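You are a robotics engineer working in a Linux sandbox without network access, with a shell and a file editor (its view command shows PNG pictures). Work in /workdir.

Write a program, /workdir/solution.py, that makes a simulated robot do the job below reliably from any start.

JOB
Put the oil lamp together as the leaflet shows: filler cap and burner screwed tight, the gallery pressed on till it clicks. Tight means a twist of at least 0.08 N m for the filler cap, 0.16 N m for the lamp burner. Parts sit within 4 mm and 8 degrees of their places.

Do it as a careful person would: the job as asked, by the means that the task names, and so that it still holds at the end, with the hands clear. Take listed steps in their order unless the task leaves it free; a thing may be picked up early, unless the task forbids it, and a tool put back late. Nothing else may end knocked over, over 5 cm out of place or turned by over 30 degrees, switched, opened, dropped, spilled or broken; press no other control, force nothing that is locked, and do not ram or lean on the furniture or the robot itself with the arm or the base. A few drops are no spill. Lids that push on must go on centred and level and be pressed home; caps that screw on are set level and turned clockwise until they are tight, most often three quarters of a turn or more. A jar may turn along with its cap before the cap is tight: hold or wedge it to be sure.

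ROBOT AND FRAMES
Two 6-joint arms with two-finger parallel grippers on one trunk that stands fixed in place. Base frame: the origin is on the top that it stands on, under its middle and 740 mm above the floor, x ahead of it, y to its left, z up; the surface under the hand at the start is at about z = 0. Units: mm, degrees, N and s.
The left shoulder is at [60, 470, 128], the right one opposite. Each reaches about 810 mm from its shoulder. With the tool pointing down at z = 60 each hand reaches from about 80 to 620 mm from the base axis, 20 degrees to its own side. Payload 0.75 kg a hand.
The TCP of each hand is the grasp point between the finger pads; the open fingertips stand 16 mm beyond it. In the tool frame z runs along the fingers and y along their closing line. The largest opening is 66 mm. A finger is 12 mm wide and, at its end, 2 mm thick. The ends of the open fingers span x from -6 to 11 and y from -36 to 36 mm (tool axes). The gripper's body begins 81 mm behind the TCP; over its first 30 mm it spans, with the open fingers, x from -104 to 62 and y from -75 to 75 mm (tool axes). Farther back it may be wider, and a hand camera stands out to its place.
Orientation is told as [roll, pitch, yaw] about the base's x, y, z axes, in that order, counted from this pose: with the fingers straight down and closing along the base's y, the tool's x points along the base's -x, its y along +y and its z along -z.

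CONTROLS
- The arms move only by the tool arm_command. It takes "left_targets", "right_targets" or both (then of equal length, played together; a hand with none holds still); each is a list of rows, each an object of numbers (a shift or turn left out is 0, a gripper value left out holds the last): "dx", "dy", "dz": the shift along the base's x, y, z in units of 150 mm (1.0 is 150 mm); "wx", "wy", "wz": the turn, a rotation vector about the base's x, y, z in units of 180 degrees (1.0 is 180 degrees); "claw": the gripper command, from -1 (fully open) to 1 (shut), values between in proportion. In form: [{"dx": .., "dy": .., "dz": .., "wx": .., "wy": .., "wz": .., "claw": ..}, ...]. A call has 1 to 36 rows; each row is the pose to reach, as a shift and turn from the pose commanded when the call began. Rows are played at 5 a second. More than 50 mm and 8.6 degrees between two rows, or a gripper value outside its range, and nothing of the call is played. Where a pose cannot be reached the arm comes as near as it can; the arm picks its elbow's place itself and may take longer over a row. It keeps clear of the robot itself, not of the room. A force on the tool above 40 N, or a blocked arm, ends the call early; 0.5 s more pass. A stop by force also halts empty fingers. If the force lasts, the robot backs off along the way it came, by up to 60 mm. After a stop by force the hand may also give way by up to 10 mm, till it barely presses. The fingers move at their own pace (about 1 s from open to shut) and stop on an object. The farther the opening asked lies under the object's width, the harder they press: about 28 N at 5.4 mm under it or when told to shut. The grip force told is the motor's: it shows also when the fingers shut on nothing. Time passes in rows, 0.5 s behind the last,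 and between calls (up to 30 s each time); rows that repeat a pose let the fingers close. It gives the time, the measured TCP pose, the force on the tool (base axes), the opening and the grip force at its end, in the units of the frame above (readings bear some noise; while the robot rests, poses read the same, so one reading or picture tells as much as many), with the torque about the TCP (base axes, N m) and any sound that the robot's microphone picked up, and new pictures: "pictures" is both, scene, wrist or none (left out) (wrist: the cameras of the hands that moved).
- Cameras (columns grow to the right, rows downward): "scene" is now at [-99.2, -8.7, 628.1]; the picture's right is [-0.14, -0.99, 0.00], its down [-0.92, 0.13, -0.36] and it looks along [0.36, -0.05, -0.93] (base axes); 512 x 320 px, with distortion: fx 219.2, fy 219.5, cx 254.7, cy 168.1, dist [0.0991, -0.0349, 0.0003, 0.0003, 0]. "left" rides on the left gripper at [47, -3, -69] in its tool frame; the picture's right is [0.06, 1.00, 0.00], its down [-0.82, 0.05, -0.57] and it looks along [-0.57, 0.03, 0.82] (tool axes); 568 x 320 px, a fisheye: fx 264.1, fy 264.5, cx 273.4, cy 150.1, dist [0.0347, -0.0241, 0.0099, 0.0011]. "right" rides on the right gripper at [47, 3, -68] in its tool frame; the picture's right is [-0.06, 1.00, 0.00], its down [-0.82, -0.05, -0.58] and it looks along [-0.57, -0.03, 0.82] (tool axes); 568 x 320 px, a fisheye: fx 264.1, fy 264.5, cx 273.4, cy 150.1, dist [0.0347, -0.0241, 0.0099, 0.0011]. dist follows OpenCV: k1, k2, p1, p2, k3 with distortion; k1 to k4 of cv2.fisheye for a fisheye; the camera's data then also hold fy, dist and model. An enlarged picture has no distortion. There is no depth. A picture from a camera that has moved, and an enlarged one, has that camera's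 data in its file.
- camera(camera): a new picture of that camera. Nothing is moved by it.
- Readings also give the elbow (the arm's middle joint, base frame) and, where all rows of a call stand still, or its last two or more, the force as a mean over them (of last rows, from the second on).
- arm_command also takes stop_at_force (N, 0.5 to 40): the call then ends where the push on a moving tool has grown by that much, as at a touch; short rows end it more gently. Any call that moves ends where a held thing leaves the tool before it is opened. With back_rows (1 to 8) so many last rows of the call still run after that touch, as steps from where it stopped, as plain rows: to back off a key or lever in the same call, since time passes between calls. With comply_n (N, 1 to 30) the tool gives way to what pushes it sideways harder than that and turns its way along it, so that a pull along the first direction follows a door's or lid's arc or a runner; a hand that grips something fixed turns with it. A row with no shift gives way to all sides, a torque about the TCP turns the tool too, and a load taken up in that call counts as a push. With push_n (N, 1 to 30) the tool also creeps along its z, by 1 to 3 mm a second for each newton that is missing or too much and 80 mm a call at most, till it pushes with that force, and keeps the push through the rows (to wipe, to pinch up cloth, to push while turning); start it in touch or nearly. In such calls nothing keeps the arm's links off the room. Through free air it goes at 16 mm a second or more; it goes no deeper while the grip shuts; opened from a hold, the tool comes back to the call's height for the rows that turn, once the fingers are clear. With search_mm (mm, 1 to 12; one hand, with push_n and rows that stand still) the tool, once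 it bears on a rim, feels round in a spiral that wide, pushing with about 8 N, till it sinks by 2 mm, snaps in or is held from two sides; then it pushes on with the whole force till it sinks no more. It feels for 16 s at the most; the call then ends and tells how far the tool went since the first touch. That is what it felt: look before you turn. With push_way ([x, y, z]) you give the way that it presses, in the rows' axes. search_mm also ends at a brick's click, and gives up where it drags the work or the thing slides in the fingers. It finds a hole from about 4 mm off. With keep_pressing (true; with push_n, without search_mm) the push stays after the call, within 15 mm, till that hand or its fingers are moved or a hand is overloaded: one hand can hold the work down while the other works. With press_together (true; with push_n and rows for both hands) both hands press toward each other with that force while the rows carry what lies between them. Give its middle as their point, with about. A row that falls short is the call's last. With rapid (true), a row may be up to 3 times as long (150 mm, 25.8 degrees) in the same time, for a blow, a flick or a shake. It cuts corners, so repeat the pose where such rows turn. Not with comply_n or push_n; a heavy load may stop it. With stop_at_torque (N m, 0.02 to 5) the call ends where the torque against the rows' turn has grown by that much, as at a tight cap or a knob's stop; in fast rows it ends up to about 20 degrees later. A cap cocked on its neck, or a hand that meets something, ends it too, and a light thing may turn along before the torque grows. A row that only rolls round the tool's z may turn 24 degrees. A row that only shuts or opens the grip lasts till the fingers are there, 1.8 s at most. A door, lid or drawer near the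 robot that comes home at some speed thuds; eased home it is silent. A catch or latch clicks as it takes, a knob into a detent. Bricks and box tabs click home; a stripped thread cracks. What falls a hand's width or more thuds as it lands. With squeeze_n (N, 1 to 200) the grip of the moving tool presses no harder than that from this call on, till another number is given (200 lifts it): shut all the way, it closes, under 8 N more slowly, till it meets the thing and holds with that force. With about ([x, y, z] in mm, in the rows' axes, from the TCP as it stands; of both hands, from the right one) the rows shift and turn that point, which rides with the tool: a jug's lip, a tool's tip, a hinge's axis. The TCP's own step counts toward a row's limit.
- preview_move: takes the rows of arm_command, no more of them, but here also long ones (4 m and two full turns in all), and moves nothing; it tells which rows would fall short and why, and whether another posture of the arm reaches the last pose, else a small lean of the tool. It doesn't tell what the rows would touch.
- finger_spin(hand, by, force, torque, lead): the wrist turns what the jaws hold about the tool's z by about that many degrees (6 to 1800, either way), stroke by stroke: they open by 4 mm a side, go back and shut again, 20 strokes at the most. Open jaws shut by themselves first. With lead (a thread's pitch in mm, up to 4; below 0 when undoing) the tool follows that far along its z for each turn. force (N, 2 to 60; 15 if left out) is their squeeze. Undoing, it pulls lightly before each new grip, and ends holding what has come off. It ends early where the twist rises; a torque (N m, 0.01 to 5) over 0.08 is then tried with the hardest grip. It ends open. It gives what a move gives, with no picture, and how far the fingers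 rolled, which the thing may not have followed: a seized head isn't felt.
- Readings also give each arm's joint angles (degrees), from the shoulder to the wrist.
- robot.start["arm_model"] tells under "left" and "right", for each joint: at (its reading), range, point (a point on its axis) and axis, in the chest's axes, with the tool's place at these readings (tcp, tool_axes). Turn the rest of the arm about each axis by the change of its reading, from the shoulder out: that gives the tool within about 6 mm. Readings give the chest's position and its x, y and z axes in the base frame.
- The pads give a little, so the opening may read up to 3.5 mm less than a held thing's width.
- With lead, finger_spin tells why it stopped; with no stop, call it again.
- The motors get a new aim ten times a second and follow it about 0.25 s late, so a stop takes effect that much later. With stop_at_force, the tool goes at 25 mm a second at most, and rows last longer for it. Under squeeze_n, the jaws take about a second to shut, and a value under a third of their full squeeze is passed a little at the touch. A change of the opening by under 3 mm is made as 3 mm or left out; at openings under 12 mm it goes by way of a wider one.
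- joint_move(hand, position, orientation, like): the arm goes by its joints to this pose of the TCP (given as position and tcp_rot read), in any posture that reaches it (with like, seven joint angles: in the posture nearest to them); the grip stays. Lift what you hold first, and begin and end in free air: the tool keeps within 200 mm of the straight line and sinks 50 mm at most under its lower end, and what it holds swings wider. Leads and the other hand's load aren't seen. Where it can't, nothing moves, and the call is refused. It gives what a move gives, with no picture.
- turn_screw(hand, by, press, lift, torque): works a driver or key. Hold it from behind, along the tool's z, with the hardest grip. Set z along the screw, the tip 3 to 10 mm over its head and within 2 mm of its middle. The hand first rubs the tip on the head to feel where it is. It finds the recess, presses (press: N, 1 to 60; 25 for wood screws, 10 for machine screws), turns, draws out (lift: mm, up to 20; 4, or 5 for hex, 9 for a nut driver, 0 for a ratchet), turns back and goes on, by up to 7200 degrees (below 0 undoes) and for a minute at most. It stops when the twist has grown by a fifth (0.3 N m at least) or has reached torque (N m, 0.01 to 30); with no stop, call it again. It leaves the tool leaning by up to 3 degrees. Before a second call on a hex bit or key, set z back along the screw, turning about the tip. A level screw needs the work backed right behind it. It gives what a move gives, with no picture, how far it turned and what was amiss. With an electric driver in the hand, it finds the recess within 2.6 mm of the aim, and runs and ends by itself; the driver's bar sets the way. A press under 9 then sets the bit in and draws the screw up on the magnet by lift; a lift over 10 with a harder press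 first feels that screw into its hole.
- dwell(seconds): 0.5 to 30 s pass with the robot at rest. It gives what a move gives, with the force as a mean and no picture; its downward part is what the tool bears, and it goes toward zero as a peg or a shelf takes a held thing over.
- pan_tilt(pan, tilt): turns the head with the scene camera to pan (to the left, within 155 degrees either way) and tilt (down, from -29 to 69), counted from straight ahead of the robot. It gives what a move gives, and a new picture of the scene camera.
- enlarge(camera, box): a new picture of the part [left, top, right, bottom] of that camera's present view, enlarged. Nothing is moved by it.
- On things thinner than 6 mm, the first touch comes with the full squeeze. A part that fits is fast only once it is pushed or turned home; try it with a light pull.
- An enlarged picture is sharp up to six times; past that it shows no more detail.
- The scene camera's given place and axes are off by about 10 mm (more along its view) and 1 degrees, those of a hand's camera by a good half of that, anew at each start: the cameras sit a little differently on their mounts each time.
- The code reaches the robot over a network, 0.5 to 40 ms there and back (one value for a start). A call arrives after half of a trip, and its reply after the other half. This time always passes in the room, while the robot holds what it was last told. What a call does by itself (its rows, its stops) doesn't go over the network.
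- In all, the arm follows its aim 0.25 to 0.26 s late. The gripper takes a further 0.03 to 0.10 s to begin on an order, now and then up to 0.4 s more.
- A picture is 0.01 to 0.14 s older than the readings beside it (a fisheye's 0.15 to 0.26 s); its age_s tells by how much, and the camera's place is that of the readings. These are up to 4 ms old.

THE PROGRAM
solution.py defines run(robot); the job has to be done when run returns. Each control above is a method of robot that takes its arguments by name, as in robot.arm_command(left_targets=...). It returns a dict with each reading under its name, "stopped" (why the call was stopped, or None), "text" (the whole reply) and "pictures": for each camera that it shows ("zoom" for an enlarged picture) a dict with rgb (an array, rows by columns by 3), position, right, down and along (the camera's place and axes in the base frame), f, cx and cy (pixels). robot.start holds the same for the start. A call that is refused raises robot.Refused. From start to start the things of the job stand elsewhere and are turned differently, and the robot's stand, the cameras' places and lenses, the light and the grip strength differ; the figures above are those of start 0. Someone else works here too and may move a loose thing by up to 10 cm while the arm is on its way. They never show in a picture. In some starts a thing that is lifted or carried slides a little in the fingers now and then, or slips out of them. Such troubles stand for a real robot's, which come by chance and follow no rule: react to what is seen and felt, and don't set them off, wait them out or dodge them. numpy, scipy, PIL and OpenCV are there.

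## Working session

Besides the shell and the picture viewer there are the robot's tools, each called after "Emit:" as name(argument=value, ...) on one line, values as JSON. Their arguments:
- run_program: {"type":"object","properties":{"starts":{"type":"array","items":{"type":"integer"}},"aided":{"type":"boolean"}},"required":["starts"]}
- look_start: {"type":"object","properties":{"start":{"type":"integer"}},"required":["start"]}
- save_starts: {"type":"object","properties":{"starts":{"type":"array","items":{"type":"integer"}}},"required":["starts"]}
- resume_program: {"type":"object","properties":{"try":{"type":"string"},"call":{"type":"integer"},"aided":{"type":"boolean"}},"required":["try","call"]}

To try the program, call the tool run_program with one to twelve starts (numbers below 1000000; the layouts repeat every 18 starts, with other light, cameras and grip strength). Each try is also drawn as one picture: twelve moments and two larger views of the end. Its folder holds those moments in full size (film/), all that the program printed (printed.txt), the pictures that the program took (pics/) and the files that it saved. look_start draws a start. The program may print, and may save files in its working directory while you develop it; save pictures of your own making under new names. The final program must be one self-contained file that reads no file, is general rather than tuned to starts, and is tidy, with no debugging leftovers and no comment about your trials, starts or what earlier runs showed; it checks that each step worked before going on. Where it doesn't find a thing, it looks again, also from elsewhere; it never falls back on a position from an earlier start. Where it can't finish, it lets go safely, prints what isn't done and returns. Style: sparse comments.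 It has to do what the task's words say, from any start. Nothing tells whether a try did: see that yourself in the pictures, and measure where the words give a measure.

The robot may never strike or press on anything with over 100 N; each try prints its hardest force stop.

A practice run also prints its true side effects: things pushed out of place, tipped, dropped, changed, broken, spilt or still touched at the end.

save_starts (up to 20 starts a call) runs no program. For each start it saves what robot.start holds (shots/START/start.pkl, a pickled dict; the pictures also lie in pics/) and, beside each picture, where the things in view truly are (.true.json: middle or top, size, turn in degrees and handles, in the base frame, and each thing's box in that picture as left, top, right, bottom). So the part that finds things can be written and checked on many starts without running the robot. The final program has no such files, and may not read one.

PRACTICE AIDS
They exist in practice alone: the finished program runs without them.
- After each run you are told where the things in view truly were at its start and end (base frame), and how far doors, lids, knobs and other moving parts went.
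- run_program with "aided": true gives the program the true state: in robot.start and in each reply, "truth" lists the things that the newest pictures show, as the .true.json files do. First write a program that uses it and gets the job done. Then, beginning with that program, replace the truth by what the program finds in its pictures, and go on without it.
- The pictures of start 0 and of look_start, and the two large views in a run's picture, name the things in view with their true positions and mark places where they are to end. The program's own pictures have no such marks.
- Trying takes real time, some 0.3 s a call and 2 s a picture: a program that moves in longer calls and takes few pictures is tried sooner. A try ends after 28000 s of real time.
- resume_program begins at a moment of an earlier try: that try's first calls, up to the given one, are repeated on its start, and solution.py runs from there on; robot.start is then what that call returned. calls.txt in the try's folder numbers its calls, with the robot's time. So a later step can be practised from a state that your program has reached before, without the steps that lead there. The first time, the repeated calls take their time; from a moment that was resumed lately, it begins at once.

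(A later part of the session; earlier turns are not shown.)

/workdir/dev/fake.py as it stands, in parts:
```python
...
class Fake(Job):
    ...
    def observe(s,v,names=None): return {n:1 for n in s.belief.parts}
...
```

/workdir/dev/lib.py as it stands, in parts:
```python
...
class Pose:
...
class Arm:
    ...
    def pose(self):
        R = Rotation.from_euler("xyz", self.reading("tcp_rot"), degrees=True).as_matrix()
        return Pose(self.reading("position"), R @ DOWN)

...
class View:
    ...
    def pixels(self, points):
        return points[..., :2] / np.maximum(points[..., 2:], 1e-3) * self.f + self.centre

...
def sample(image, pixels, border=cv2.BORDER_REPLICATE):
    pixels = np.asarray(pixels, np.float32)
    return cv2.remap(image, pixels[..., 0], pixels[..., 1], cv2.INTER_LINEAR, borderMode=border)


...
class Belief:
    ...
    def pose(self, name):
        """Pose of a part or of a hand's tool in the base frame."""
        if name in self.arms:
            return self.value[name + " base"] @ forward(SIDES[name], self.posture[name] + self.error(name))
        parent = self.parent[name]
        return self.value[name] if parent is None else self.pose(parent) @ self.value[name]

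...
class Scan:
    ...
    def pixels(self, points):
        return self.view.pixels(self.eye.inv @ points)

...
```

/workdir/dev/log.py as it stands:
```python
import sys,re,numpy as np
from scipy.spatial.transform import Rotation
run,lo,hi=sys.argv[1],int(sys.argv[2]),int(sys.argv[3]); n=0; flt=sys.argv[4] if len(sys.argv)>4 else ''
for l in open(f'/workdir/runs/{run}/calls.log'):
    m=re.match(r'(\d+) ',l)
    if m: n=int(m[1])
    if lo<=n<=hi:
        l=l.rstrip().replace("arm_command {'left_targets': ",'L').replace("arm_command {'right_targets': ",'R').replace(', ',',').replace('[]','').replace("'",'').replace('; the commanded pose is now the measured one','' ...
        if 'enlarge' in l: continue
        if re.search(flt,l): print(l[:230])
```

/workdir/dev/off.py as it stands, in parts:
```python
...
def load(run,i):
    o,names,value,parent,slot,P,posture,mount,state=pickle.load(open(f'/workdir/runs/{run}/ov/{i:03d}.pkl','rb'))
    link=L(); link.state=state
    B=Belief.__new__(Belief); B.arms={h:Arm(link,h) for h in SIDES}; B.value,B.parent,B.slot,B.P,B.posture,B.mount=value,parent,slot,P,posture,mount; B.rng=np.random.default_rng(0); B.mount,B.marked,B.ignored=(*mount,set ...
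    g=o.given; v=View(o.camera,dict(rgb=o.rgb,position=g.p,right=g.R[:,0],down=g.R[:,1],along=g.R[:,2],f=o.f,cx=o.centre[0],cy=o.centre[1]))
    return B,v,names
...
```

```bash
cd /workdir
python3 dev/log.py 042_start40 262 270; python3 dev/log.py 042_start41 341 349; python3 dev/log.py 042_start41 636 662;  python3 dev/log.py 042_start43 108 128; python3 dev/log.py 042_start43 292 314
```

```text
262 R1} 370.1 [273.0,-330.8,51.3] [-1.1,0.0,108.7] F [0.7,0.4,5.1] T [-0.11,0.18,0.0] o 45.1 0.1 
263 R1} 370.9 [273.6,-330.2,49.3] [-1.1,0.0,108.6] F [1.3,0.9,5.0] T [-0.08,0.16,-0.02] o 45.1 0.0 
264 R1} 371.6 [272.7,-331.0,47.2] [-0.7,0.0,108.8] F [0.2,0.3,4.3] T [-0.18,0.1,0.04] o 45.1 0.0 
265 R1} 372.3 [272.9,-330.7,45.0] [-0.7,0.0,108.8] F [0.5,0.6,4.1] T [-0.18,0.14,0.03] o 45.1 0.1 
266 R1} 373.1 [272.8,-331.0,43.1] [-0.7,-0.1,108.2] F [2.4,0.6,4.8] T [-0.09,0.16,0.04] o 45.1 0.0 
267 R2,squeeze_n: 200} 374.0 [272.8,-331.1,42.9] [-0.8,-0.1,108.4] F [0.1,0.8,0.7] T [-0.02,-0.06,0.03] o 30.0 26.1 
268 R8} 376.2 [271.9,-332.0,70.5] [-0.4,0.1,108.4] F [0.1,0.5,-8.2] T [0.08,-0.21,-0.02] o 30.0 26.1 
269 R19} 378.3 [307.7,-250.6,91.3] [-0.7,-0.2,96.4] F [-1.1,-0.8,-1.7] T [0.18,-0.15,-0.03] o 0.0 20.8 [stopped in row 5 (right hand): the held thing left the tool]
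# recover 55    self.attempt(name,holds) |     ~~~~~~~~~~~~^^^^^^^^^^^^^ |   File "/workdir/dev/lib.py",line 2120,in attempt |     self.insert(name) |     ~~~~~~~~~~~^^^^^^ |   File "/workdir/dev/lib.py",line 1918,in insert |     
270 L1} 379.1 [212.6,461.4,277.1] [1.2,-0.8,5.6] F [1.4,-1.5,0.9] T [-0.04,0.14,0.01] o 66.0 0.1 
341 R1} 442.9 [125.4,-130.9,28.9] [0.5,45.5,-149.3] F [0.5,-6.7,3.7] T [-0.06,-0.17,-0.19] o 44.8 0.1 
342 R1} 443.6 [127.0,-129.3,27.4] [0.5,45.5,-149.3] F [0.4,-6.0,4.3] T [-0.08,-0.14,-0.17] o 44.8 0.0 
343 R1} 444.3 [127.7,-128.6,26.1] [0.4,45.4,-149.4] F [0.5,-6.2,3.3] T [-0.08,-0.15,-0.12] o 44.8 0.1 
344 R1} 445.0 [128.9,-127.3,23.7] [0.4,45.4,-149.4] F [-0.7,-6.5,3.2] T [-0.05,-0.17,-0.18] o 44.8 0.1 
345 R1} 445.8 [130.3,-126.2,23.0] [0.4,45.4,-149.5] F [-0.2,-6.8,3.2] T [-0.01,-0.19,-0.15] o 44.8 0.0 
346 R2,squeeze_n: 200} 446.7 [130.4,-125.6,23.3] [0.6,45.5,-149.0] F [-1.4,-1.6,1.3] T [0.05,-0.07,0.1] o 30.2 27.3 
347 R8} 449.0 [129.6,-124.7,51.1] [0.3,45.2,-149.1] F [-0.5,2.3,0.2] T [0.0,-0.02,-0.08] o 0.0 20.2 [stopped in row 7 (right hand): the held thing left the tool]
# recover 66 /lib.py",line 2116,in attempt |     self.fetch(name) |     ~~~~~~~~~~^^^^^^ |   File "/workdir/dev/lib.py",line 1888,in fetch |     self.relay(name,tilts,rise) |     ~~~~~~~~~~^^^^^^^^^^^^^^^^^^^ |   File "/workdir/de
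348 L1} 449.7 [211.8,453.3,271.4] [-1.9,1.5,1.5] F [0.0,0.6,-0.9] T [0.02,0.02,-0.02] o 65.8 0.0 
349 R1} 450.4 [129.5,-124.2,51.6] [0.3,45.2,-149.1] F [1.4,0.4,-3.2] T [0.01,0.17,0.1] o 0.0 20.7 
636 R11} 838.4 [318.1,-44.7,184.6] [0.5,2.6,-36.5] F [-5.2,-8.0,-3.4] T [0.06,-0.13,0.01] o 36.4 0.0 
   ov123 right f1037 fon91 bur82 rin86 wic88
# mount spreader
# grasp spreader
639 R14} 842.5 [211.3,-459.4,273.4] [1.5,1.0,1.4] F [5.5,0.4,2.9] T [0.06,-0.26,0.01] o 66.1 0.0 
640 L27} 848.5 [413.0,127.1,92.4] [-3.2,-19.6,-56.2] F [2.5,-0.4,3.7] T [0.11,0.2,-0.01] o 65.8 0.0 
   ov124 left f1171 spr89
643 L11} 851.5 [419.6,115.9,58.9] [-3.4,-19.2,-55.9] F [-5.9,6.4,1.4] T [0.08,0.25,-0.07] o 32.8 0.0 
   ov125 left f925 spr17
   ov126 left f925 spr18
# recover 126  fetch |     return self.take(name,plan) |            ~~~~~~~~~^^^^^^^^^^^^ |   File "/workdir/dev/lib.py",line 1741,in take |     self.grasp(name,plan) |     ~~~~~~~~~~^^^^^^^^^^^^ |   File "/workdir/dev/go.py",line
645 L1} 852.5 [420.2,115.6,58.7] [-3.1,-19.4,-56.0] F [4.1,-2.1,-0.6] T [0.04,0.1,0.0] o 32.8 0.1 
646 L11} 855.3 [409.3,130.8,108.9] [-2.9,-19.6,-56.1] F [0.4,-0.8,-5.3] T [-0.17,-0.19,0.03] o 32.8 0.0 
647 R1} 856.0 [209.2,-460.5,272.2] [1.4,1.3,1.3] F [2.7,-1.0,1.5] T [0.02,-0.08,-0.01] o 66.1 0.2 
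649 L15} 859.9 [211.2,455.3,273.5] [-2.4,1.4,1.4] F [4.9,-1.3,3.7] T [-0.05,-0.23,-0.03] o 65.8 0.1 
650 pan_tilt {pan: 0.0,tilt: 69.0} 
   ov127 scene f640 sta90 fon78 bur73 rin85 wic72 spr90 gal76 chi77 sha79
657 L18} 868.7 [502.6,196.9,152.5] [0.6,2.2,47.3] F [13.2,-8.6,2.9] T [0.1,0.21,0.0] o 65.8 0.1 
   ov128 left f393 spr81
# grasp spreader
660 L14} 873.2 [454.5,147.8,68.7] [0.6,-22.6,50.3] F [1.0,-2.1,2.2] T [0.24,0.1,0.07] o 65.8 0.1 
   ov129 left f1239 spr91
108 R1} 151.3 [182.6,28.0,22.4] [0.2,3.2,148.9] F [-0.1,-2.5,4.3] T [0.02,0.1,-0.03] o 23.6 29.0 
109 R1} 152.1 [182.6,28.0,22.3] [0.2,3.3,148.9] F [0.5,-1.5,5.1] T [-0.1,0.08,-0.01] o 23.6 28.8 
110 R1} 152.8 [182.7,28.3,21.8] [0.0,3.2,148.9] F [2.4,6.7,13.8] T [-0.35,0.06,0.0] o 23.6 29.7 
111 R1} 153.5 [182.7,28.5,21.8] [-0.1,3.2,148.9] F [3.0,6.2,14.8] T [-0.36,0.06,0.0] o 23.6 28.8 
112 R1} 154.2 [182.9,29.0,21.9] [-0.3,3.1,148.9] F [0.1,4.3,16.7] T [-0.35,0.08,-0.02] o 23.6 28.8 
113 R2} 155.1 [183.1,27.8,20.9] [0.1,3.4,148.9] F [-0.3,-0.3,-0.4] T [0.01,0.08,0.0] o 38.5 0.0 
114 R11} 157.9 [181.5,26.3,70.8] [0.9,3.7,148.7] F [0.0,-1.2,-5.7] T [0.21,-0.11,0.01] o 38.5 0.1 
# grasp cap
116 R25} 163.6 [208.1,-460.2,274.3] [-1.9,0.2,-1.5] F [6.1,1.5,5.1] T [0.06,-0.22,0.03] o 65.5 0.0 
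117 L20} 168.1 [179.5,29.9,78.7] [-2.3,-0.7,-75.2] F [1.2,-1.9,4.1] T [0.26,0.02,0.01] o 66.0 0.1 
   ov35 left f1148 cap94
120 L11} 171.1 [181.2,29.7,42.1] [-2.6,-0.4,-74.1] F [1.2,0.2,3.2] T [0.27,0.06,-0.02] o 39.0 0.0 
   ov36 left f904 cap17
   ov37 left f904 cap15
# recover 37 7,in fetch |     return self.take(name,plan) |            ~~~~~~~~~^^^^^^^^^^^^ |   File "/workdir/dev/lib.py",line 1741,in take |     self.grasp(name,plan) |     ~~~~~~~~~~^^^^^^^^^^^^ |   File "/workdir/dev/go.py",l
122 L1} 172.2 [181.1,29.8,41.9] [-2.6,-0.3,-73.9] F [0.6,-2.1,-0.6] T [0.01,0.02,-0.02] o 39.0 0.1 
123 L11} 174.9 [180.5,30.5,93.6] [-2.7,0.0,-74.3] F [0.3,-1.5,-5.4] T [-0.2,-0.03,0.05] o 39.0 0.2 
124 R1} 175.6 [206.4,-461.4,273.7] [-1.9,0.5,-1.9] F [2.0,0.9,1.4] T [-0.03,0.14,-0.06] o 65.5 0.1 
   ov38 scene f706 sta53 fon25 cap100 bur85 wic92 spr40
126 L7} 178.1 [129.2,51.4,137.6] [-2.5,0.0,-74.6] F [1.8,-10.9,-0.9] T [-0.24,0.03,0.01] o 66.0 0.2 
   ov39 left f392 sta100 cap100
# grasp cap
# grasp burner
293 L18} 392.0 [212.4,453.6,272.7] [-2.8,0.6,-0.9] F [5.8,-1.2,3.9] T [-0.02,-0.24,0.03] o 65.5 0.0 
294 R18} 396.2 [276.5,-276.6,308.9] [-49.8,37.7,108.1] F [-0.5,-0.6,3.0] T [-0.08,0.1,-0.19] o 65.5 0.1 
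295 R16} 399.9 [130.1,-127.7,63.6] [-1.2,46.4,-140.7] F [-1.3,-0.3,3.9] T [-0.01,-0.14,-0.08] o 65.5 0.1 
   ov56 right f658 bur69
   ov57 right f658 bur71
298 R11} 403.0 [152.7,-109.7,36.2] [-0.8,47.0,-141.0] F [-1.5,-7.0,3.3] T [-0.05,-0.16,-0.15] o 45.6 0.1 
   ov58 right f505 bur75
   ov59 right f505 bur73
300 R1} 404.1 [153.1,-109.0,34.9] [-0.8,47.0,-141.0] F [-2.5,-8.8,3.0] T [-0.03,-0.17,-0.15] o 45.6 0.0 
301 R1} 404.8 [154.6,-106.8,33.9] [-1.5,46.9,-141.1] F [-1.6,-7.1,2.3] T [-0.04,-0.16,-0.16] o 45.6 0.1 
302 R1} 405.5 [154.7,-106.4,32.0] [-1.0,46.8,-140.5] F [0.5,-8.4,2.9] T [-0.02,0.2,0.09] o 45.6 0.0 
303 R1} 406.2 [156.6,-105.6,31.2] [-0.9,46.9,-140.4] F [-1.1,-7.0,2.2] T [0.03,0.1,-0.01] o 45.6 0.0 
304 R1} 406.9 [157.4,-105.0,30.2] [-0.9,47.0,-140.4] F [-1.0,-6.7,2.8] T [0.03,0.0,-0.07] o 45.6 0.0 
305 R1} 407.6 [158.8,-104.0,28.1] [-1.1,47.0,-141.0] F [-0.6,-7.3,3.4] T [-0.04,0.07,0.02] o 45.6 0.0 
306 R1} 408.4 [159.2,-103.1,27.1] [-1.1,47.1,-141.0] F [0.5,-8.3,2.8] T [-0.01,0.0,-0.05] o 45.6 0.1 
307 R1} 409.1 [161.5,-101.1,26.0] [-1.0,47.2,-140.9] F [-1.4,-7.9,2.7] T [0.0,-0.19,-0.16] o 45.6 0.1 
308 R1} 409.8 [161.7,-98.4,26.8] [-1.7,47.7,-141.0] F [-0.5,-3.1,3.3] T [0.02,-0.12,-0.13] o 45.6 0.0 
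309 R2,squeeze_n: 200} 411.2 [161.9,-98.6,26.6] [-1.4,47.6,-140.8] F [-0.3,-1.9,1.0] T [0.03,-0.07,0.05] o 36.1 28.3 
# recover 59 ib.py",line 1888,in fetch |     self.relay(name,tilts,rise) |     ~~~~~~~~~~^^^^^^^^^^^^^^^^^^^ |   File "/workdir/dev/lib.py",line 1847,in relay |     self.take(name,plan) |     ~~~~~~~~~^^^^^^^^^^^^ |   File "/workd
310 L1} 411.9 [210.0,453.8,271.5] [-2.8,0.8,-0.8] F [2.5,-1.2,0.3] T [-0.05,-0.05,0.02] o 65.5 0.0 
311 R1} 412.6 [161.9,-98.6,26.7] [-1.5,47.6,-141.0] F [-0.2,2.1,-1.1] T [-0.02,-0.05,-0.03] o 36.1 28.5 
312 R2} 413.6 [162.0,-98.8,26.6] [-1.6,47.5,-141.2] F [-0.5,-0.2,-1.3] T [-0.04,-0.05,0.01] o 52.0 0.1 
313 R11} 416.3 [132.6,-125.4,63.3] [-1.8,47.4,-141.5] F [0.6,8.8,-4.5] T [0.0,0.19,0.2] o 52.0 0.1 
# grasp burner
```

```bash
cd /workdir && cat dev/m2.py; python3 dev/m2.py 380 042_start41:125-130 2>&1 | tail -1
```

```text
import sys,cv2,numpy as np,glob
# m2.py width run:ov[,ov|a-b|glob] ...
w=int(sys.argv[1]); ims=[]
for a in sys.argv[2:]:
    run,items=a.split(':'); run=glob.glob(f'/workdir/runs/{run.replace("_","_start")}')[0]
    for it in items.split(','):
        if it[0].isdigit() and '.' not in it:
            lo,_,hi=it.partition('-'); fs=[f'{run}/ov/{i:03d}.jpg' for i in range(int(lo),int(hi or lo)+1)]
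        else: fs=sorted(glob.glob(f'{run}/{it}'))
        for f in fs:
            im=cv2.imread(f)
            if im is None: continue
            s=w/max(im.shape[:2]); im=cv2.resize(im,None,fx=s,fy=s,interpolation=cv2.INTER_AREA if s<1 else cv2.INTER_CUBIC); cv2.putText(im,f.split('/')[-1][:-4],(2,im.shape[0]-5),0,.5,(0,255,255)); ims.append(im)
n=max(1,min(len(ims),1500//w)); rows=[]
for j in range(0,len(ims),n):
    r=ims[j:j+n]; h=max(i.shape[0] for i in r); row=np.zeros((h,n*w,3),np.uint8)
    for k,i in enumerate(r): row[:i.shape[0],k*w:k*w+i.shape[1]]=i
    rows.append(row)
cv2.imwrite('/workdir/pics/a.png',np.vstack(rows))
IndexError: list index out of range
```

```bash
cd /workdir && python3 dev/m2.py 295 042_41:124,125,128,129 042_43:35,36,56,57,58,59
```

```text
(no output)
```

View /workdir/pics/a.png

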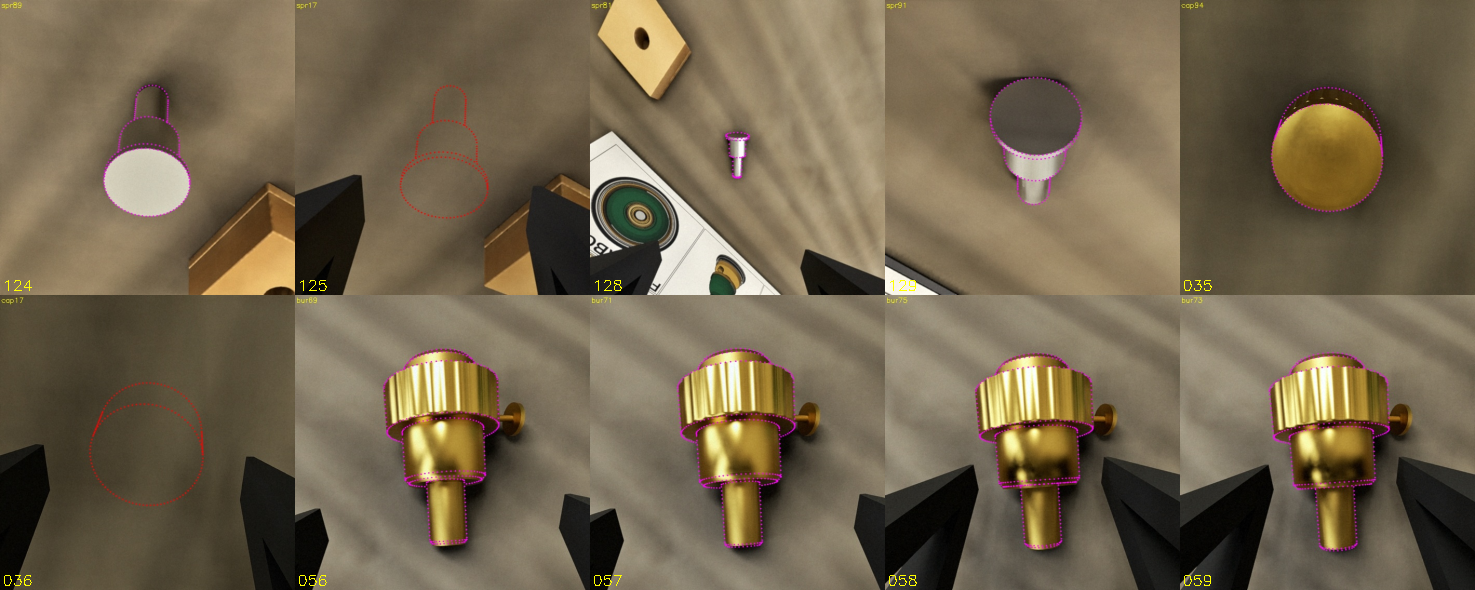

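```bash
cd /workdir && python3 dev/log.py 042_start36 712 772 | cut -c1-150 | grep -v recover;  python3 dev/log.py 042_start42 735 792 'joint|ov' | cut -c1-150; python3 dev/log.py 042_start44 690 764 'joint|ov' | cut -c1-150
```

```text
   ov133 right f543 fon75 rin89 wic68 spr79 gal82
# joint chimney right [ 1.4 49.3  0.2] truth [244.0,-4.0,234.0] t1 [158.0,309.0] est [248.   -4.2 233.4]
   ov134 left f565 bur67 rin84 wic77 spr79 gal85 chi70
   ov135 left f565 bur69 rin83 wic77 spr80 gal85 chi59
# joint chimney left [ 3.2 48.6  1.7] truth [244.0,-4.0,234.0] t1 [158.0,309.0] est [249.5  -4.7 232.9]
714 R8} 955.7 [251.5,-14.2,259.8] [3.5,-26.8,39.5] F [1.6,10.9,2.8] T [-0.22,0.0,-0.04] o 34.0 32.7 
   ov136 right f576 fon65 rin87 wic62 spr90 gal77
# joint chimney right [ 0.5 27.2  0.1] truth [243.0,-5.0,212.0] t3 [136.0,289.0] est [248.3  -5.7 211.6]
   ov137 left f666 bur57 rin81 wic83 spr76 gal88 chi62
   ov138 left f666 bur59 rin80 wic83 spr76 gal89 chi46
# joint chimney left [ 2.8 27.7  1.6] truth [243.0,-5.0,212.0] t3 [136.0,289.0] est [248.   -4.8 212.1]
717 R1} 957.9 [252.5,-14.9,258.8] [3.4,-26.9,39.1] F [2.4,4.7,-1.0] T [0.18,0.01,0.04] o 34.0 32.9 
718 R1} 958.6 [252.4,-15.8,256.7] [3.2,-26.7,39.2] F [4.1,9.2,3.4] T [-0.18,0.1,-0.05] o 34.0 33.2 
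719 R1} 959.5 [250.7,-15.4,255.3] [2.3,-26.9,40.1] F [2.6,6.7,-0.4] T [0.15,0.0,0.04] o 34.0 33.2 
720 R1} 960.2 [250.3,-15.8,253.6] [2.3,-26.8,40.0] F [3.3,9.2,2.4] T [-0.17,0.12,0.01] o 34.0 32.6 
721 R1} 961.0 [250.1,-16.9,253.1] [2.1,-26.5,40.0] F [0.5,-1.9,-4.8] T [0.15,-0.09,0.01] o 34.0 33.0 
722 R1} 961.7 [250.1,-16.8,253.5] [2.1,-26.5,40.0] F [-1.2,-5.9,-5.3] T [-0.02,-0.03,0.02] o 34.0 33.5 
723 R1} 962.5 [250.2,-16.1,254.0] [2.3,-26.8,40.0] F [-0.5,0.7,0.0] T [-0.23,0.03,-0.02] o 34.0 32.7 
724 R1} 963.2 [250.5,-15.2,254.7] [2.2,-27.2,39.9] F [1.0,3.1,2.4] T [-0.19,0.11,-0.02] o 34.0 33.2 
725 R1} 964.0 [250.4,-14.7,252.7] [2.2,-27.3,39.9] F [1.7,4.7,3.4] T [-0.15,0.12,-0.05] o 34.0 33.1 
726 R1} 964.8 [250.0,-14.5,252.4] [2.2,-27.2,40.2] F [-0.5,1.1,0.2] T [-0.03,-0.07,-0.03] o 34.0 33.0 
727 R1} 965.8 [249.4,-14.6,252.2] [2.4,-27.1,40.2] F [-0.6,-1.7,-1.1] T [0.11,0.03,0.01] o 34.0 33.1 
728 R1} 966.5 [249.5,-14.9,251.4] [2.2,-27.0,40.2] F [0.0,2.0,3.5] T [-0.15,0.15,-0.01] o 34.0 32.8 
729 R1} 967.3 [249.5,-14.4,249.8] [2.3,-27.1,40.3] F [0.3,2.8,2.9] T [-0.21,0.11,-0.09] o 34.0 33.2 
730 R1} 968.0 [249.6,-14.9,246.7] [2.0,-26.5,40.1] F [-1.9,-7.3,-2.6] T [0.15,0.0,0.06] o 34.0 33.6 
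731 R1} 968.8 [250.4,-14.8,246.8] [2.0,-26.6,40.1] F [0.1,1.4,3.2] T [-0.16,0.15,-0.04] o 34.0 33.0 
732 R1} 969.5 [250.8,-14.4,246.6] [2.0,-26.7,40.1] F [-1.0,-2.0,3.9] T [-0.23,0.22,-0.05] o 34.0 32.8 
733 R1} 970.3 [251.9,-13.3,246.3] [2.1,-27.1,40.2] F [0.9,3.9,9.8] T [-0.18,0.25,-0.04] o 34.0 32.5 
734 R1} 971.0 [252.7,-12.6,246.0] [2.2,-27.5,40.0] F [1.5,6.5,13.2] T [-0.08,0.31,0.0] o 34.0 33.2 
   ov139 right f570 fon66 bur60 rin89 wic80 spr94 gal75
# joint chimney right [ 4.9 13.8  1.1] truth [244.0,-4.0,198.0] t2 [123.0,274.0] est [249.8  -3.7 198.2]
   ov140 left f751 bur63 rin79 wic68 spr76 gal84 chi73
   ov141 left f751 bur63 rin78 wic69 spr76 gal84 chi73
# joint chimney left [ 1.8 13.6  1.3] truth [244.0,-4.0,198.0] t2 [123.0,274.0] est [247.7  -4.8 198. ]
737 L1} 973.4 [173.3,47.6,158.1] [5.8,-62.9,-52.7] F [-1.5,-3.4,-1.0] T [0.0,-0.07,0.23] o 66.0 0.0 
738 R1} 974.2 [252.8,-13.1,246.1] [2.2,-27.5,39.9] F [-1.6,-4.3,-4.9] T [0.25,-0.08,0.04] o 34.0 32.6 
739 R11} 976.9 [253.0,-13.0,283.6] [2.0,-27.4,39.6] F [-2.2,-10.2,-7.9] T [0.16,-0.12,-0.01] o 34.0 32.7 
740 L23} 982.1 [205.6,457.6,270.8] [-0.9,-1.3,-4.1] F [0.8,-0.8,-5.3] T [0.06,-0.24,0.04] o 66.0 0.0 
741 R9} 984.5 [250.2,-13.1,289.8] [0.1,-29.4,11.0] F [-1.5,-7.1,-4.4] T [0.09,0.07,0.06] o 34.0 32.9 
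   ov142 right f535 fon90 bur46 rin91 wic78 spr78 gal80
# joint chimney right [ 1.2 56.6  0.2] truth [243.0,-4.0,241.0] t1 [166.0,317.0] est [246.3  -5.3 241. ]
743 L25} 991.0 [236.7,74.6,167.9] [8.8,-64.9,-97.8] F [1.0,-0.6,3.3] T [-0.08,0.07,-0.2] o 66.0 0.0 
744 R7} 992.9 [249.6,-13.8,280.5] [0.0,-29.0,11.4] F [1.4,13.9,5.1] T [-0.24,0.02,-0.07] o 34.0 33.3 
   ov143 right f547 fon82 bur55 rin88 wic72 spr85 gal79
# joint chimney right [ 2.3 47.3  0.2] truth [242.0,-5.0,232.0] t1 [157.0,308.0] est [245.3  -6.1 231.6]
   ov144 left f573 bur67 rin74 wic82 spr90 gal88 chi69
   ov145 left f573 bur65 rin75 wic84 spr92 gal88 chi15
# joint chimney left [ 3.1 47.9  0.5] truth [242.0,-5.0,232.0] t1 [157.0,308.0] est [245.1  -6.5 232.3]
747 R8} 996.5 [250.8,-12.2,259.5] [-0.2,-29.4,11.0] F [2.3,14.2,4.1] T [-0.18,0.11,-0.05] o 34.0 33.3 
   ov146 right f561 fon75 bur100 rin87 wic71 spr91 gal75
# joint chimney right [ 2.2 26.8  0.2] truth [243.0,-3.0,211.0] t1 [136.0,286.0] est [246.3  -4.7 211.1]
   ov147 left f660 bur59 rin78 wic85 spr87 gal92 chi52
   ov148 left f660 bur65 rin77 wic83 spr87 gal92 chi45
# joint chimney left [ 2.5 26.5  0.6] truth [243.0,-3.0,211.0] t1 [136.0,287.0] est [246.8  -4.1 210.8]
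750 R1} 998.8 [251.3,-13.2,256.6] [-0.3,-29.3,11.0] F [2.6,13.9,4.3] T [-0.15,0.13,-0.03] o 34.0 33.3 
751 R1} 999.6 [251.5,-14.3,256.2] [-0.5,-29.4,11.1] F [1.8,6.9,-0.2] T [0.17,0.02,0.08] o 34.0 33.0 
752 R1} 1000.3 [251.7,-14.1,256.1] [-0.3,-29.2,11.0] F [3.2,12.2,4.0] T [-0.15,-0.05,-0.07] o 34.0 32.7 
753 R1} 1001.1 [252.0,-13.9,254.2] [-0.4,-29.2,11.1] F [1.3,12.1,3.0] T [-0.17,-0.02,-0.1] o 34.0 33.0 
754 R1} 1001.8 [251.9,-14.5,249.6] [-0.7,-29.1,11.3] F [2.8,13.4,3.8] T [-0.2,0.0,-0.09] o 34.0 32.9 
755 R1} 1002.5 [251.8,-14.6,248.8] [-0.6,-29.1,11.2] F [2.7,12.5,2.9] T [-0.22,0.03,-0.1] o 34.0 32.8 
756 R1} 1003.3 [251.4,-14.9,248.5] [-0.6,-28.9,11.3] F [0.3,3.7,-1.2] T [0.19,-0.13,0.08] o 34.0 32.3 
757 R1} 1004.0 [251.7,-14.8,247.6] [-0.7,-28.9,11.3] F [1.7,9.8,3.6] T [-0.19,-0.02,-0.08] o 34.0 33.0 
758 R1} 1004.9 [251.8,-14.6,247.1] [-0.6,-29.0,11.4] F [1.8,10.0,3.8] T [-0.21,0.0,-0.08] o 34.0 33.3 
759 R1} 1005.6 [251.9,-14.5,244.1] [-0.7,-28.9,11.4] F [1.8,10.3,3.1] T [-0.21,0.0,-0.08] o 34.0 33.3 
760 R1} 1006.4 [252.3,-14.4,240.3] [-0.5,-29.0,11.0] F [2.7,10.5,4.3] T [-0.21,0.15,-0.07] o 34.0 33.5 
761 R1} 1007.1 [252.0,-14.6,238.8] [-0.5,-29.0,10.9] F [-0.1,2.8,-2.3] T [0.15,-0.12,0.05] o 34.0 33.0 
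762 R1} 1007.9 [251.8,-14.8,238.9] [-0.6,-28.9,10.9] F [1.1,3.8,-0.5] T [-0.01,-0.03,0.01] o 34.0 32.8 
763 R1} 1008.6 [252.1,-14.5,238.9] [-0.5,-29.0,10.9] F [1.5,7.4,4.7] T [-0.36,0.04,-0.08] o 34.0 32.7 
764 R1} 1009.4 [252.0,-14.2,238.0] [-0.5,-29.0,11.0] F [2.2,6.7,3.5] T [-0.38,0.06,-0.08] o 34.0 33.4 
765 R1} 1010.1 [252.1,-14.2,235.7] [-0.6,-29.0,11.2] F [1.4,6.7,2.8] T [-0.32,0.04,-0.06] o 34.0 32.8 
766 R1} 1010.9 [252.3,-14.3,233.3] [-0.6,-29.0,11.1] F [0.9,7.0,6.4] T [-0.45,0.18,-0.04] o 34.0 33.0 
767 R1} 1011.6 [252.3,-14.4,233.2] [-0.5,-29.1,11.1] F [1.9,8.3,9.3] T [-0.49,0.19,-0.08] o 34.0 33.4 
768 R1} 1012.5 [252.4,-14.7,233.1] [-0.3,-29.4,11.1] F [2.0,7.6,8.7] T [-0.44,0.15,-0.05] o 34.0 33.5 
   ov149 right f595 fon83 bur86 rin86 wic82 spr95 gal80
# joint chimney right [1.1 0.1 0.5] truth [244.0,-5.0,184.0] t1 [109.0,260.0] est [247.9  -6.3 184.4]
   ov150 left f840 bur71 rin72 wic81 spr87 gal91 chi95
# joint chimney left [2.4 2.  1.2] truth [244.0,-5.0,184.0] t1 [109.0,260.0] est [247.7  -4.9 186.3]
771 R2} 1014.5 [252.7,-15.0,232.7] [-0.4,-29.6,11.1] F [-0.2,1.0,-2.3] T [0.21,-0.06,0.06] o 49.2 0.1 
772 R11} 1017.3 [225.9,-23.4,279.4] [-0.7,-29.7,11.6] F [2.1,0.2,-5.4] T [0.16,0.06,0.09] o 49.2 0.2 
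   ov143 left f551 fon61 bur56 rin86 wic67 spr77 gal82
# joint chimney left [ 1.7 49.   0.4] truth [365.0,47.0,233.0] t0 [158.0,308.0] est [362.6  50.7 233.5]
   ov144 right f575 bur69 rin80 wic79 spr82 gal83 chi74
   ov145 right f575 bur68 rin80 wic80 spr82 gal82 chi71
# joint chimney right [ 4.8 48.2  2.2] truth [365.0,47.0,233.0] t0 [158.0,308.0] est [364.4  50.6 232.8]
   ov146 left f595 fon68 bur77 rin80 wic57 spr85 gal73
# joint chimney left [ 1.2 28.2  0.2] truth [364.0,47.0,213.0] t2 [137.0,289.0] est [363.3  51.4 212.8]
   ov147 right f669 bur60 rin74 wic81 spr73 gal84 chi53
   ov148 right f669 bur62 rin74 wic82 spr72 gal85 chi35
# joint chimney right [ 1.7 28.5  1.3] truth [364.0,47.0,213.0] t2 [137.0,289.0] est [363.2  52.2 213.1]
   ov149 left f602 fon72 bur67 rin77 wic62 spr92 gal68
# joint chimney left [ 1.  13.5  1.2] truth [363.0,47.0,199.0] t1 [123.0,274.0] est [362.5  52.8 198.2]
   ov150 right f759 rin72 wic79 spr81 gal78 chi49
   ov151 right f759 rin72 wic79 spr80 gal78 chi48
# joint chimney right [ 4.4 14.   2.5] truth [363.0,47.0,199.0] t1 [123.0,274.0] est [363.3  51.1 198.6]
# recover 151 Traceback (most recent call last): |   File "/workdir/dev/lib.py",line 2163,in persist |     return step() |   File "/workdir/dev/lib.py
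   ov152 left f562 fon70 bur66 rin80 wic69 spr74 gal82
# joint chimney left [ 2.1 55.9  0.4] truth [362.0,45.0,240.0] t2 [165.0,316.0] est [362.4  49.8 240.5]
   ov153 left f569 fon68 bur74 rin83 wic70 spr78 gal77
# joint chimney left [ 1.2 48.8  0.1] truth [364.0,47.0,233.0] t2 [157.0,309.0] est [364.4  51.3 233.4]
   ov154 right f577 rin59 wic77 spr75 gal81 chi73
   ov155 right f577 rin58 wic76 spr75 gal80 chi71
# joint chimney right [ 1.4 48.7  1. ] truth [364.0,47.0,233.0] t2 [157.0,309.0] est [363.6  51.6 233.4]
   ov156 left f585 fon71 bur62 rin84 wic67 spr89 gal77
# joint chimney left [ 2.2 28.2  0.1] truth [366.0,48.0,213.0] t1 [137.0,288.0] est [365.1  53.1 212.8]
   ov157 right f661 rin60 wic77 spr75 gal85 chi69
   ov158 right f661 rin60 wic77 spr74 gal84 chi50
# joint chimney right [ 1.5 28.1  0.6] truth [366.0,48.0,213.0] t1 [137.0,288.0] est [364.9  53.  212.8]
   ov159 left f602 fon91 bur59 rin83 wic70 spr92 gal73
# joint chimney left [ 1.5 13.8  1.4] truth [364.0,47.0,199.0] t2 [123.0,275.0] est [362.7  52.3 198.4]
   ov160 right f731 rin57 wic66 spr74 gal82 chi61
   ov161 right f731 rin58 wic66 spr74 gal82 chi58
# joint chimney right [ 0.3 15.7  1.2] truth [364.0,47.0,199.0] t2 [123.0,275.0] est [362.   52.9 200.4]
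# recover 161 Traceback (most recent call last): |   File "/workdir/dev/lib.py",line 2163,in persist |     return step() |   File "/workdir/dev/lib.py
   ov132 left f545 fon81 bur51 rin92 wic65 spr81 gal83
# joint chimney left [ 0.5 52.7  0.8] truth [284.0,80.0,237.0] t0 [161.0,312.0] est [284.5  81.5 236.9]
   ov133 left f561 fon85 bur26 rin89 wic58 spr74 gal85
# joint chimney left [ 2.9 48.1  0.2] truth [286.0,83.0,232.0] t1 [157.0,307.0] est [285.9  83.7 232.3]
   ov134 right f566 bur66 rin81 wic76 spr91 gal92 chi80
   ov135 right f566 bur67 rin81 wic75 spr91 gal92 chi74
# joint chimney right [ 5.5 46.8  1.5] truth [285.0,83.0,232.0] t1 [157.0,307.0] est [285.5  85.4 231.3]
   ov136 left f572 fon86 bur51 rin87 wic60 spr85 gal76
# joint chimney left [ 1.  26.4  0.2] truth [284.0,80.0,212.0] t2 [136.0,288.0] est [283.7  83.3 210.8]
   ov137 right f657 bur71 rin80 wic82 spr86 gal92 chi70
   ov138 right f657 bur74 rin80 wic82 spr86 gal93 chi44
# joint chimney right [ 1.4 27.   1.1] truth [284.0,80.0,212.0] t2 [136.0,288.0] est [283.1  82.7 211.4]
   ov139 left f570 fon83 bur86 rin89 wic63 spr90 gal77
# joint chimney left [ 3.4 13.9  0.7] truth [285.0,78.0,199.0] t1 [123.0,275.0] est [283.7  79.8 198.3]
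   ov140 right f718 bur70 rin79 wic88 spr87 gal95 chi81
   ov141 right f718 bur68 rin78 wic88 spr87 gal96 chi87
# joint chimney right [ 1.4 13.9  0.6] truth [285.0,78.0,199.0] t1 [123.0,275.0] est [284.2  81.2 198.4]
# recover 141 Traceback (most recent call last): |   File "/workdir/dev/lib.py",line 2163,in persist |     return step() |   File "/workdir/dev/lib.py
   ov142 left f539 fon82 bur60 rin90 wic79 spr78 gal83
# joint chimney left [ 1.5 57.3  0.2] truth [281.0,78.0,242.0] t0 [167.0,317.0] est [281.8  81.8 241.7]
   ov143 left f549 fon77 bur35 rin89 wic81 spr79 gal86
# joint chimney left [ 2.3 45.5  0.3] truth [285.0,78.0,230.0] t0 [155.0,305.0] est [285.9  81.5 230. ]
   ov144 right f580 bur62 rin85 wic84 spr96 gal91 chi89
# joint chimney right [ 1.8 43.9  1.8] truth [285.0,78.0,230.0] t0 [155.0,305.0] est [284.6  81.  228.3]
   ov145 left f584 fon67 bur60 rin93 wic73 spr79 gal82
# joint chimney left [ 0.9 27.7  0.2] truth [285.0,79.0,214.0] t2 [138.0,290.0] est [284.3  81.8 212.1]
   ov146 right f657 bur61 rin83 wic89 spr87 gal94 chi71
   ov147 right f657 bur61 rin83 wic88 spr87 gal94 chi54
# joint chimney right [ 3.4 29.6  1.5] truth [285.0,79.0,214.0] t2 [138.0,290.0] est [285.   81.9 214. ]
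   ov148 left f592 fon79 bur58 rin91 wic85 spr96 gal82
# joint chimney left [ 3.4 -0.2  1. ] truth [283.0,79.0,185.0] t1 [109.0,260.0] est [283.   79.8 184.3]
   ov149 right f832 bur72 rin82 wic83 spr89 gal94 chi86
# joint chimney right [ 0.9 -0.9  0.6] truth [283.0,79.0,185.0] t1 [109.0,260.0] est [283.5  80.7 183.5]
   ov150 left f454 fon81 bur73 rin91 wic89 spr91 gal86 chi74
   ov151 left f454 fon83 bur73 rin91 wic89 spr91 gal85 chi62
```

```bash
cd /workdir && python3 dev/m2.py 490 042_36:134,137,140 042_42:144,150,160
```

```text
(no output)
```

View /workdir/pics/a.png

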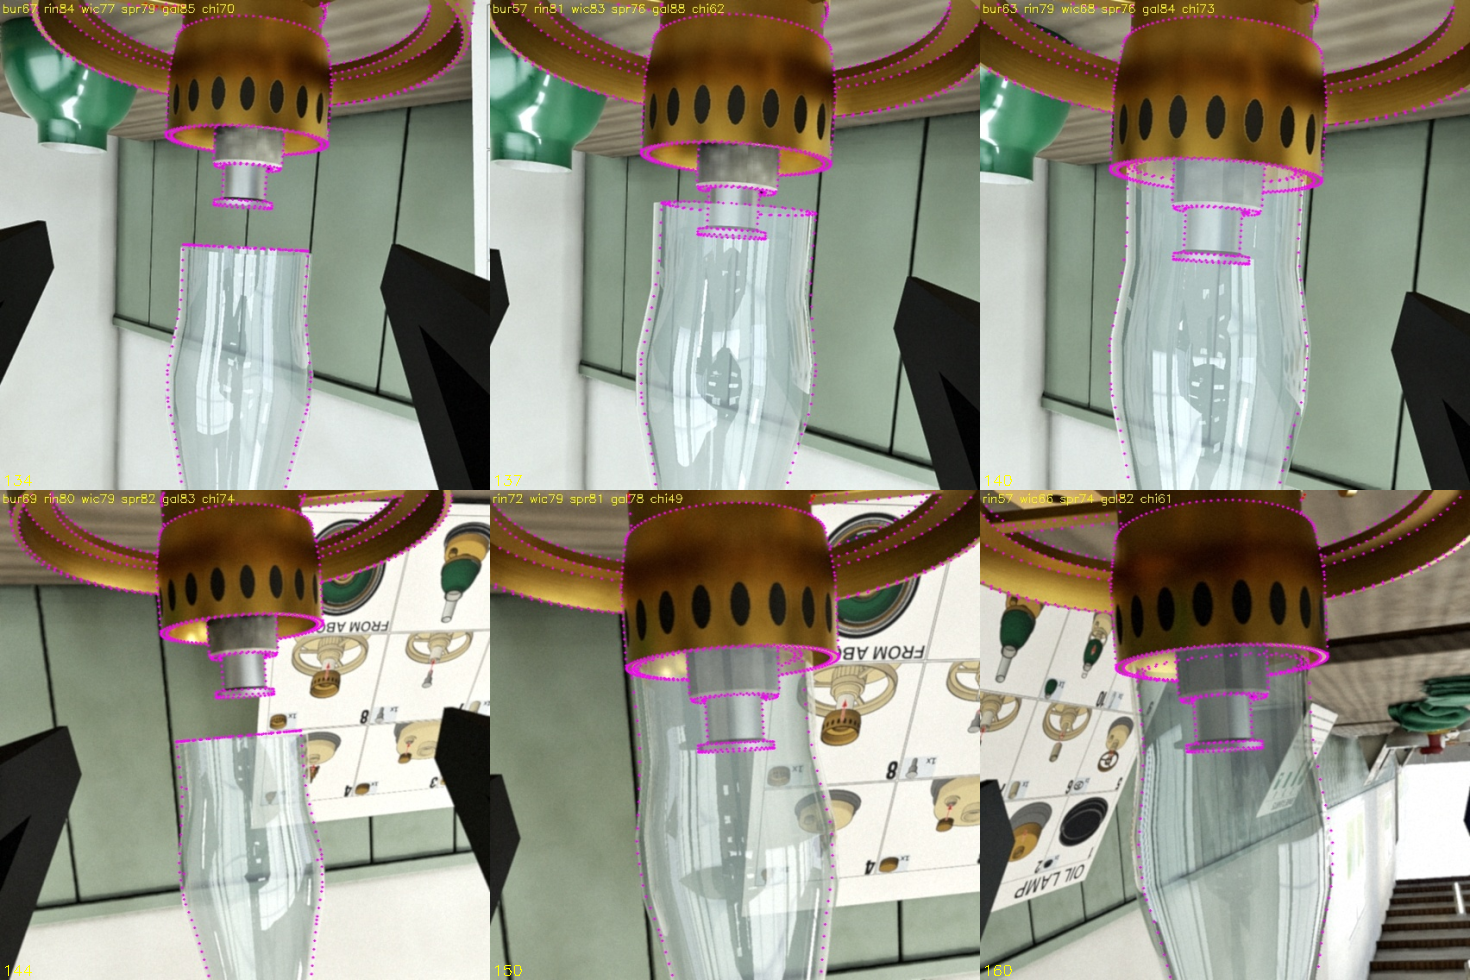

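```bash
cd /workdir && cat dev/off.py; for s in 36 39 40 41 42 43 44; do echo -n "$s: "; grep -B3 "joint chimney" runs/042_start$s/calls.log | grep -E "ov.*chi" | tail -1; done
```

```text
import sys; sys.path.insert(0,'/workdir/dev')
from harness import *
class L: pass
def load(run,i):
    o,names,value,parent,slot,P,posture,mount,state=pickle.load(open(f'/workdir/runs/{run}/ov/{i:03d}.pkl','rb'))
    link=L(); link.state=state
    B=Belief.__new__(Belief); B.arms={h:Arm(link,h) for h in SIDES}; B.value,B.parent,B.slot,B.P,B.posture,B.mount=value,parent,slot,P,posture,mount; B.rng=np.random.default_rng(0); B.mount,B.marked,B.ignored=(*mount,set())[:3] if isinstance(mount,tuple) else (mount,{'font'},set())
    g=o.given; v=View(o.camera,dict(rgb=o.rgb,position=g.p,right=g.R[:,0],down=g.R[:,1],along=g.R[:,2],f=o.f,cx=o.centre[0],cy=o.centre[1]))
    return B,v,names
def tri(rays):
    A=sum(np.eye(3)-np.outer(d,d) for o,d in rays); b=sum((np.eye(3)-np.outer(d,d))@o for o,d in rays); p=np.linalg.solve(A,b)
    return p,[round(norm(np.cross(p-o,d)),2) for o,d in rays]
def ck(path,Base):
    c=make(Base); s=c.__new__(c); d,n,T=pickle.load(open('/workdir/runs/'+path,'rb')); s.__dict__.update(d); return s
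36:    ov150 left f840 bur71 rin72 wic81 spr87 gal91 chi95
39:    ov139 left f869 rin69 wic72 spr84 gal80 chi74
40:    ov153 right f874 bur72 rin77 wic92 spr94 gal90 chi86
41:    ov169 left f842 bur68 rin72 wic71 spr78 gal84 chi78
42:    ov177 right f846 bur81 rin70 wic80 spr91 gal85 chi74
43:    ov143 left f864 bur76 rin81 wic68 spr90 gal85 chi90
44:    ov149 right f832 bur72 rin82 wic83 spr89 gal94 chi86
```

```bash
cd /workdir && cat > dev/c1.py <<'E'
from off import *
strips=[]
for s,i in ((36,150),(39,139),(40,153),(41,169),(42,177),(43,143),(44,149)):
    B,v,names=load(f'042_start{s}',i)
    B.observe(v,[n for n in names if n!='chimney']); g=B.pose('gallery')@Pose((0,0,13.2)); e=B.eye(v.camera,v.given); loc=g.inv@e.p
    zs=np.arange(0,100,.25); rs=np.arange(16,30,.125); Rr,Zz=np.meshgrid(rs,zs)
    pair=[]
    for sg in (1,-1):
        ph=np.arctan2(loc[1],loc[0])+sg*np.arccos(Rr/np.hypot(*loc[:2]))
        P=np.dstack([Rr*np.cos(ph),Rr*np.sin(ph),Zz]); u=v.pixels(e.inv@(g@P)); im=sample(v.rgb,u,cv2.BORDER_CONSTANT).copy()
        a=SHAPES['chimney'][0].a[1:10]
        for z in zs[::12]: cv2.circle(im,(int((np.interp(z,a[:,1],a[:,0])-16)*8),int(z*4)),1,(255,0,255),-1)
        pair.append(im[::-1,::sg*-1] if sg==1 else im[::-1])
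    strips.append(np.hstack(pair))
cv2.imwrite('/workdir/pics/a.png',np.hstack(strips)[...,::-1])
E
cd dev && python3 c1.py
```

```text
(no output)
```

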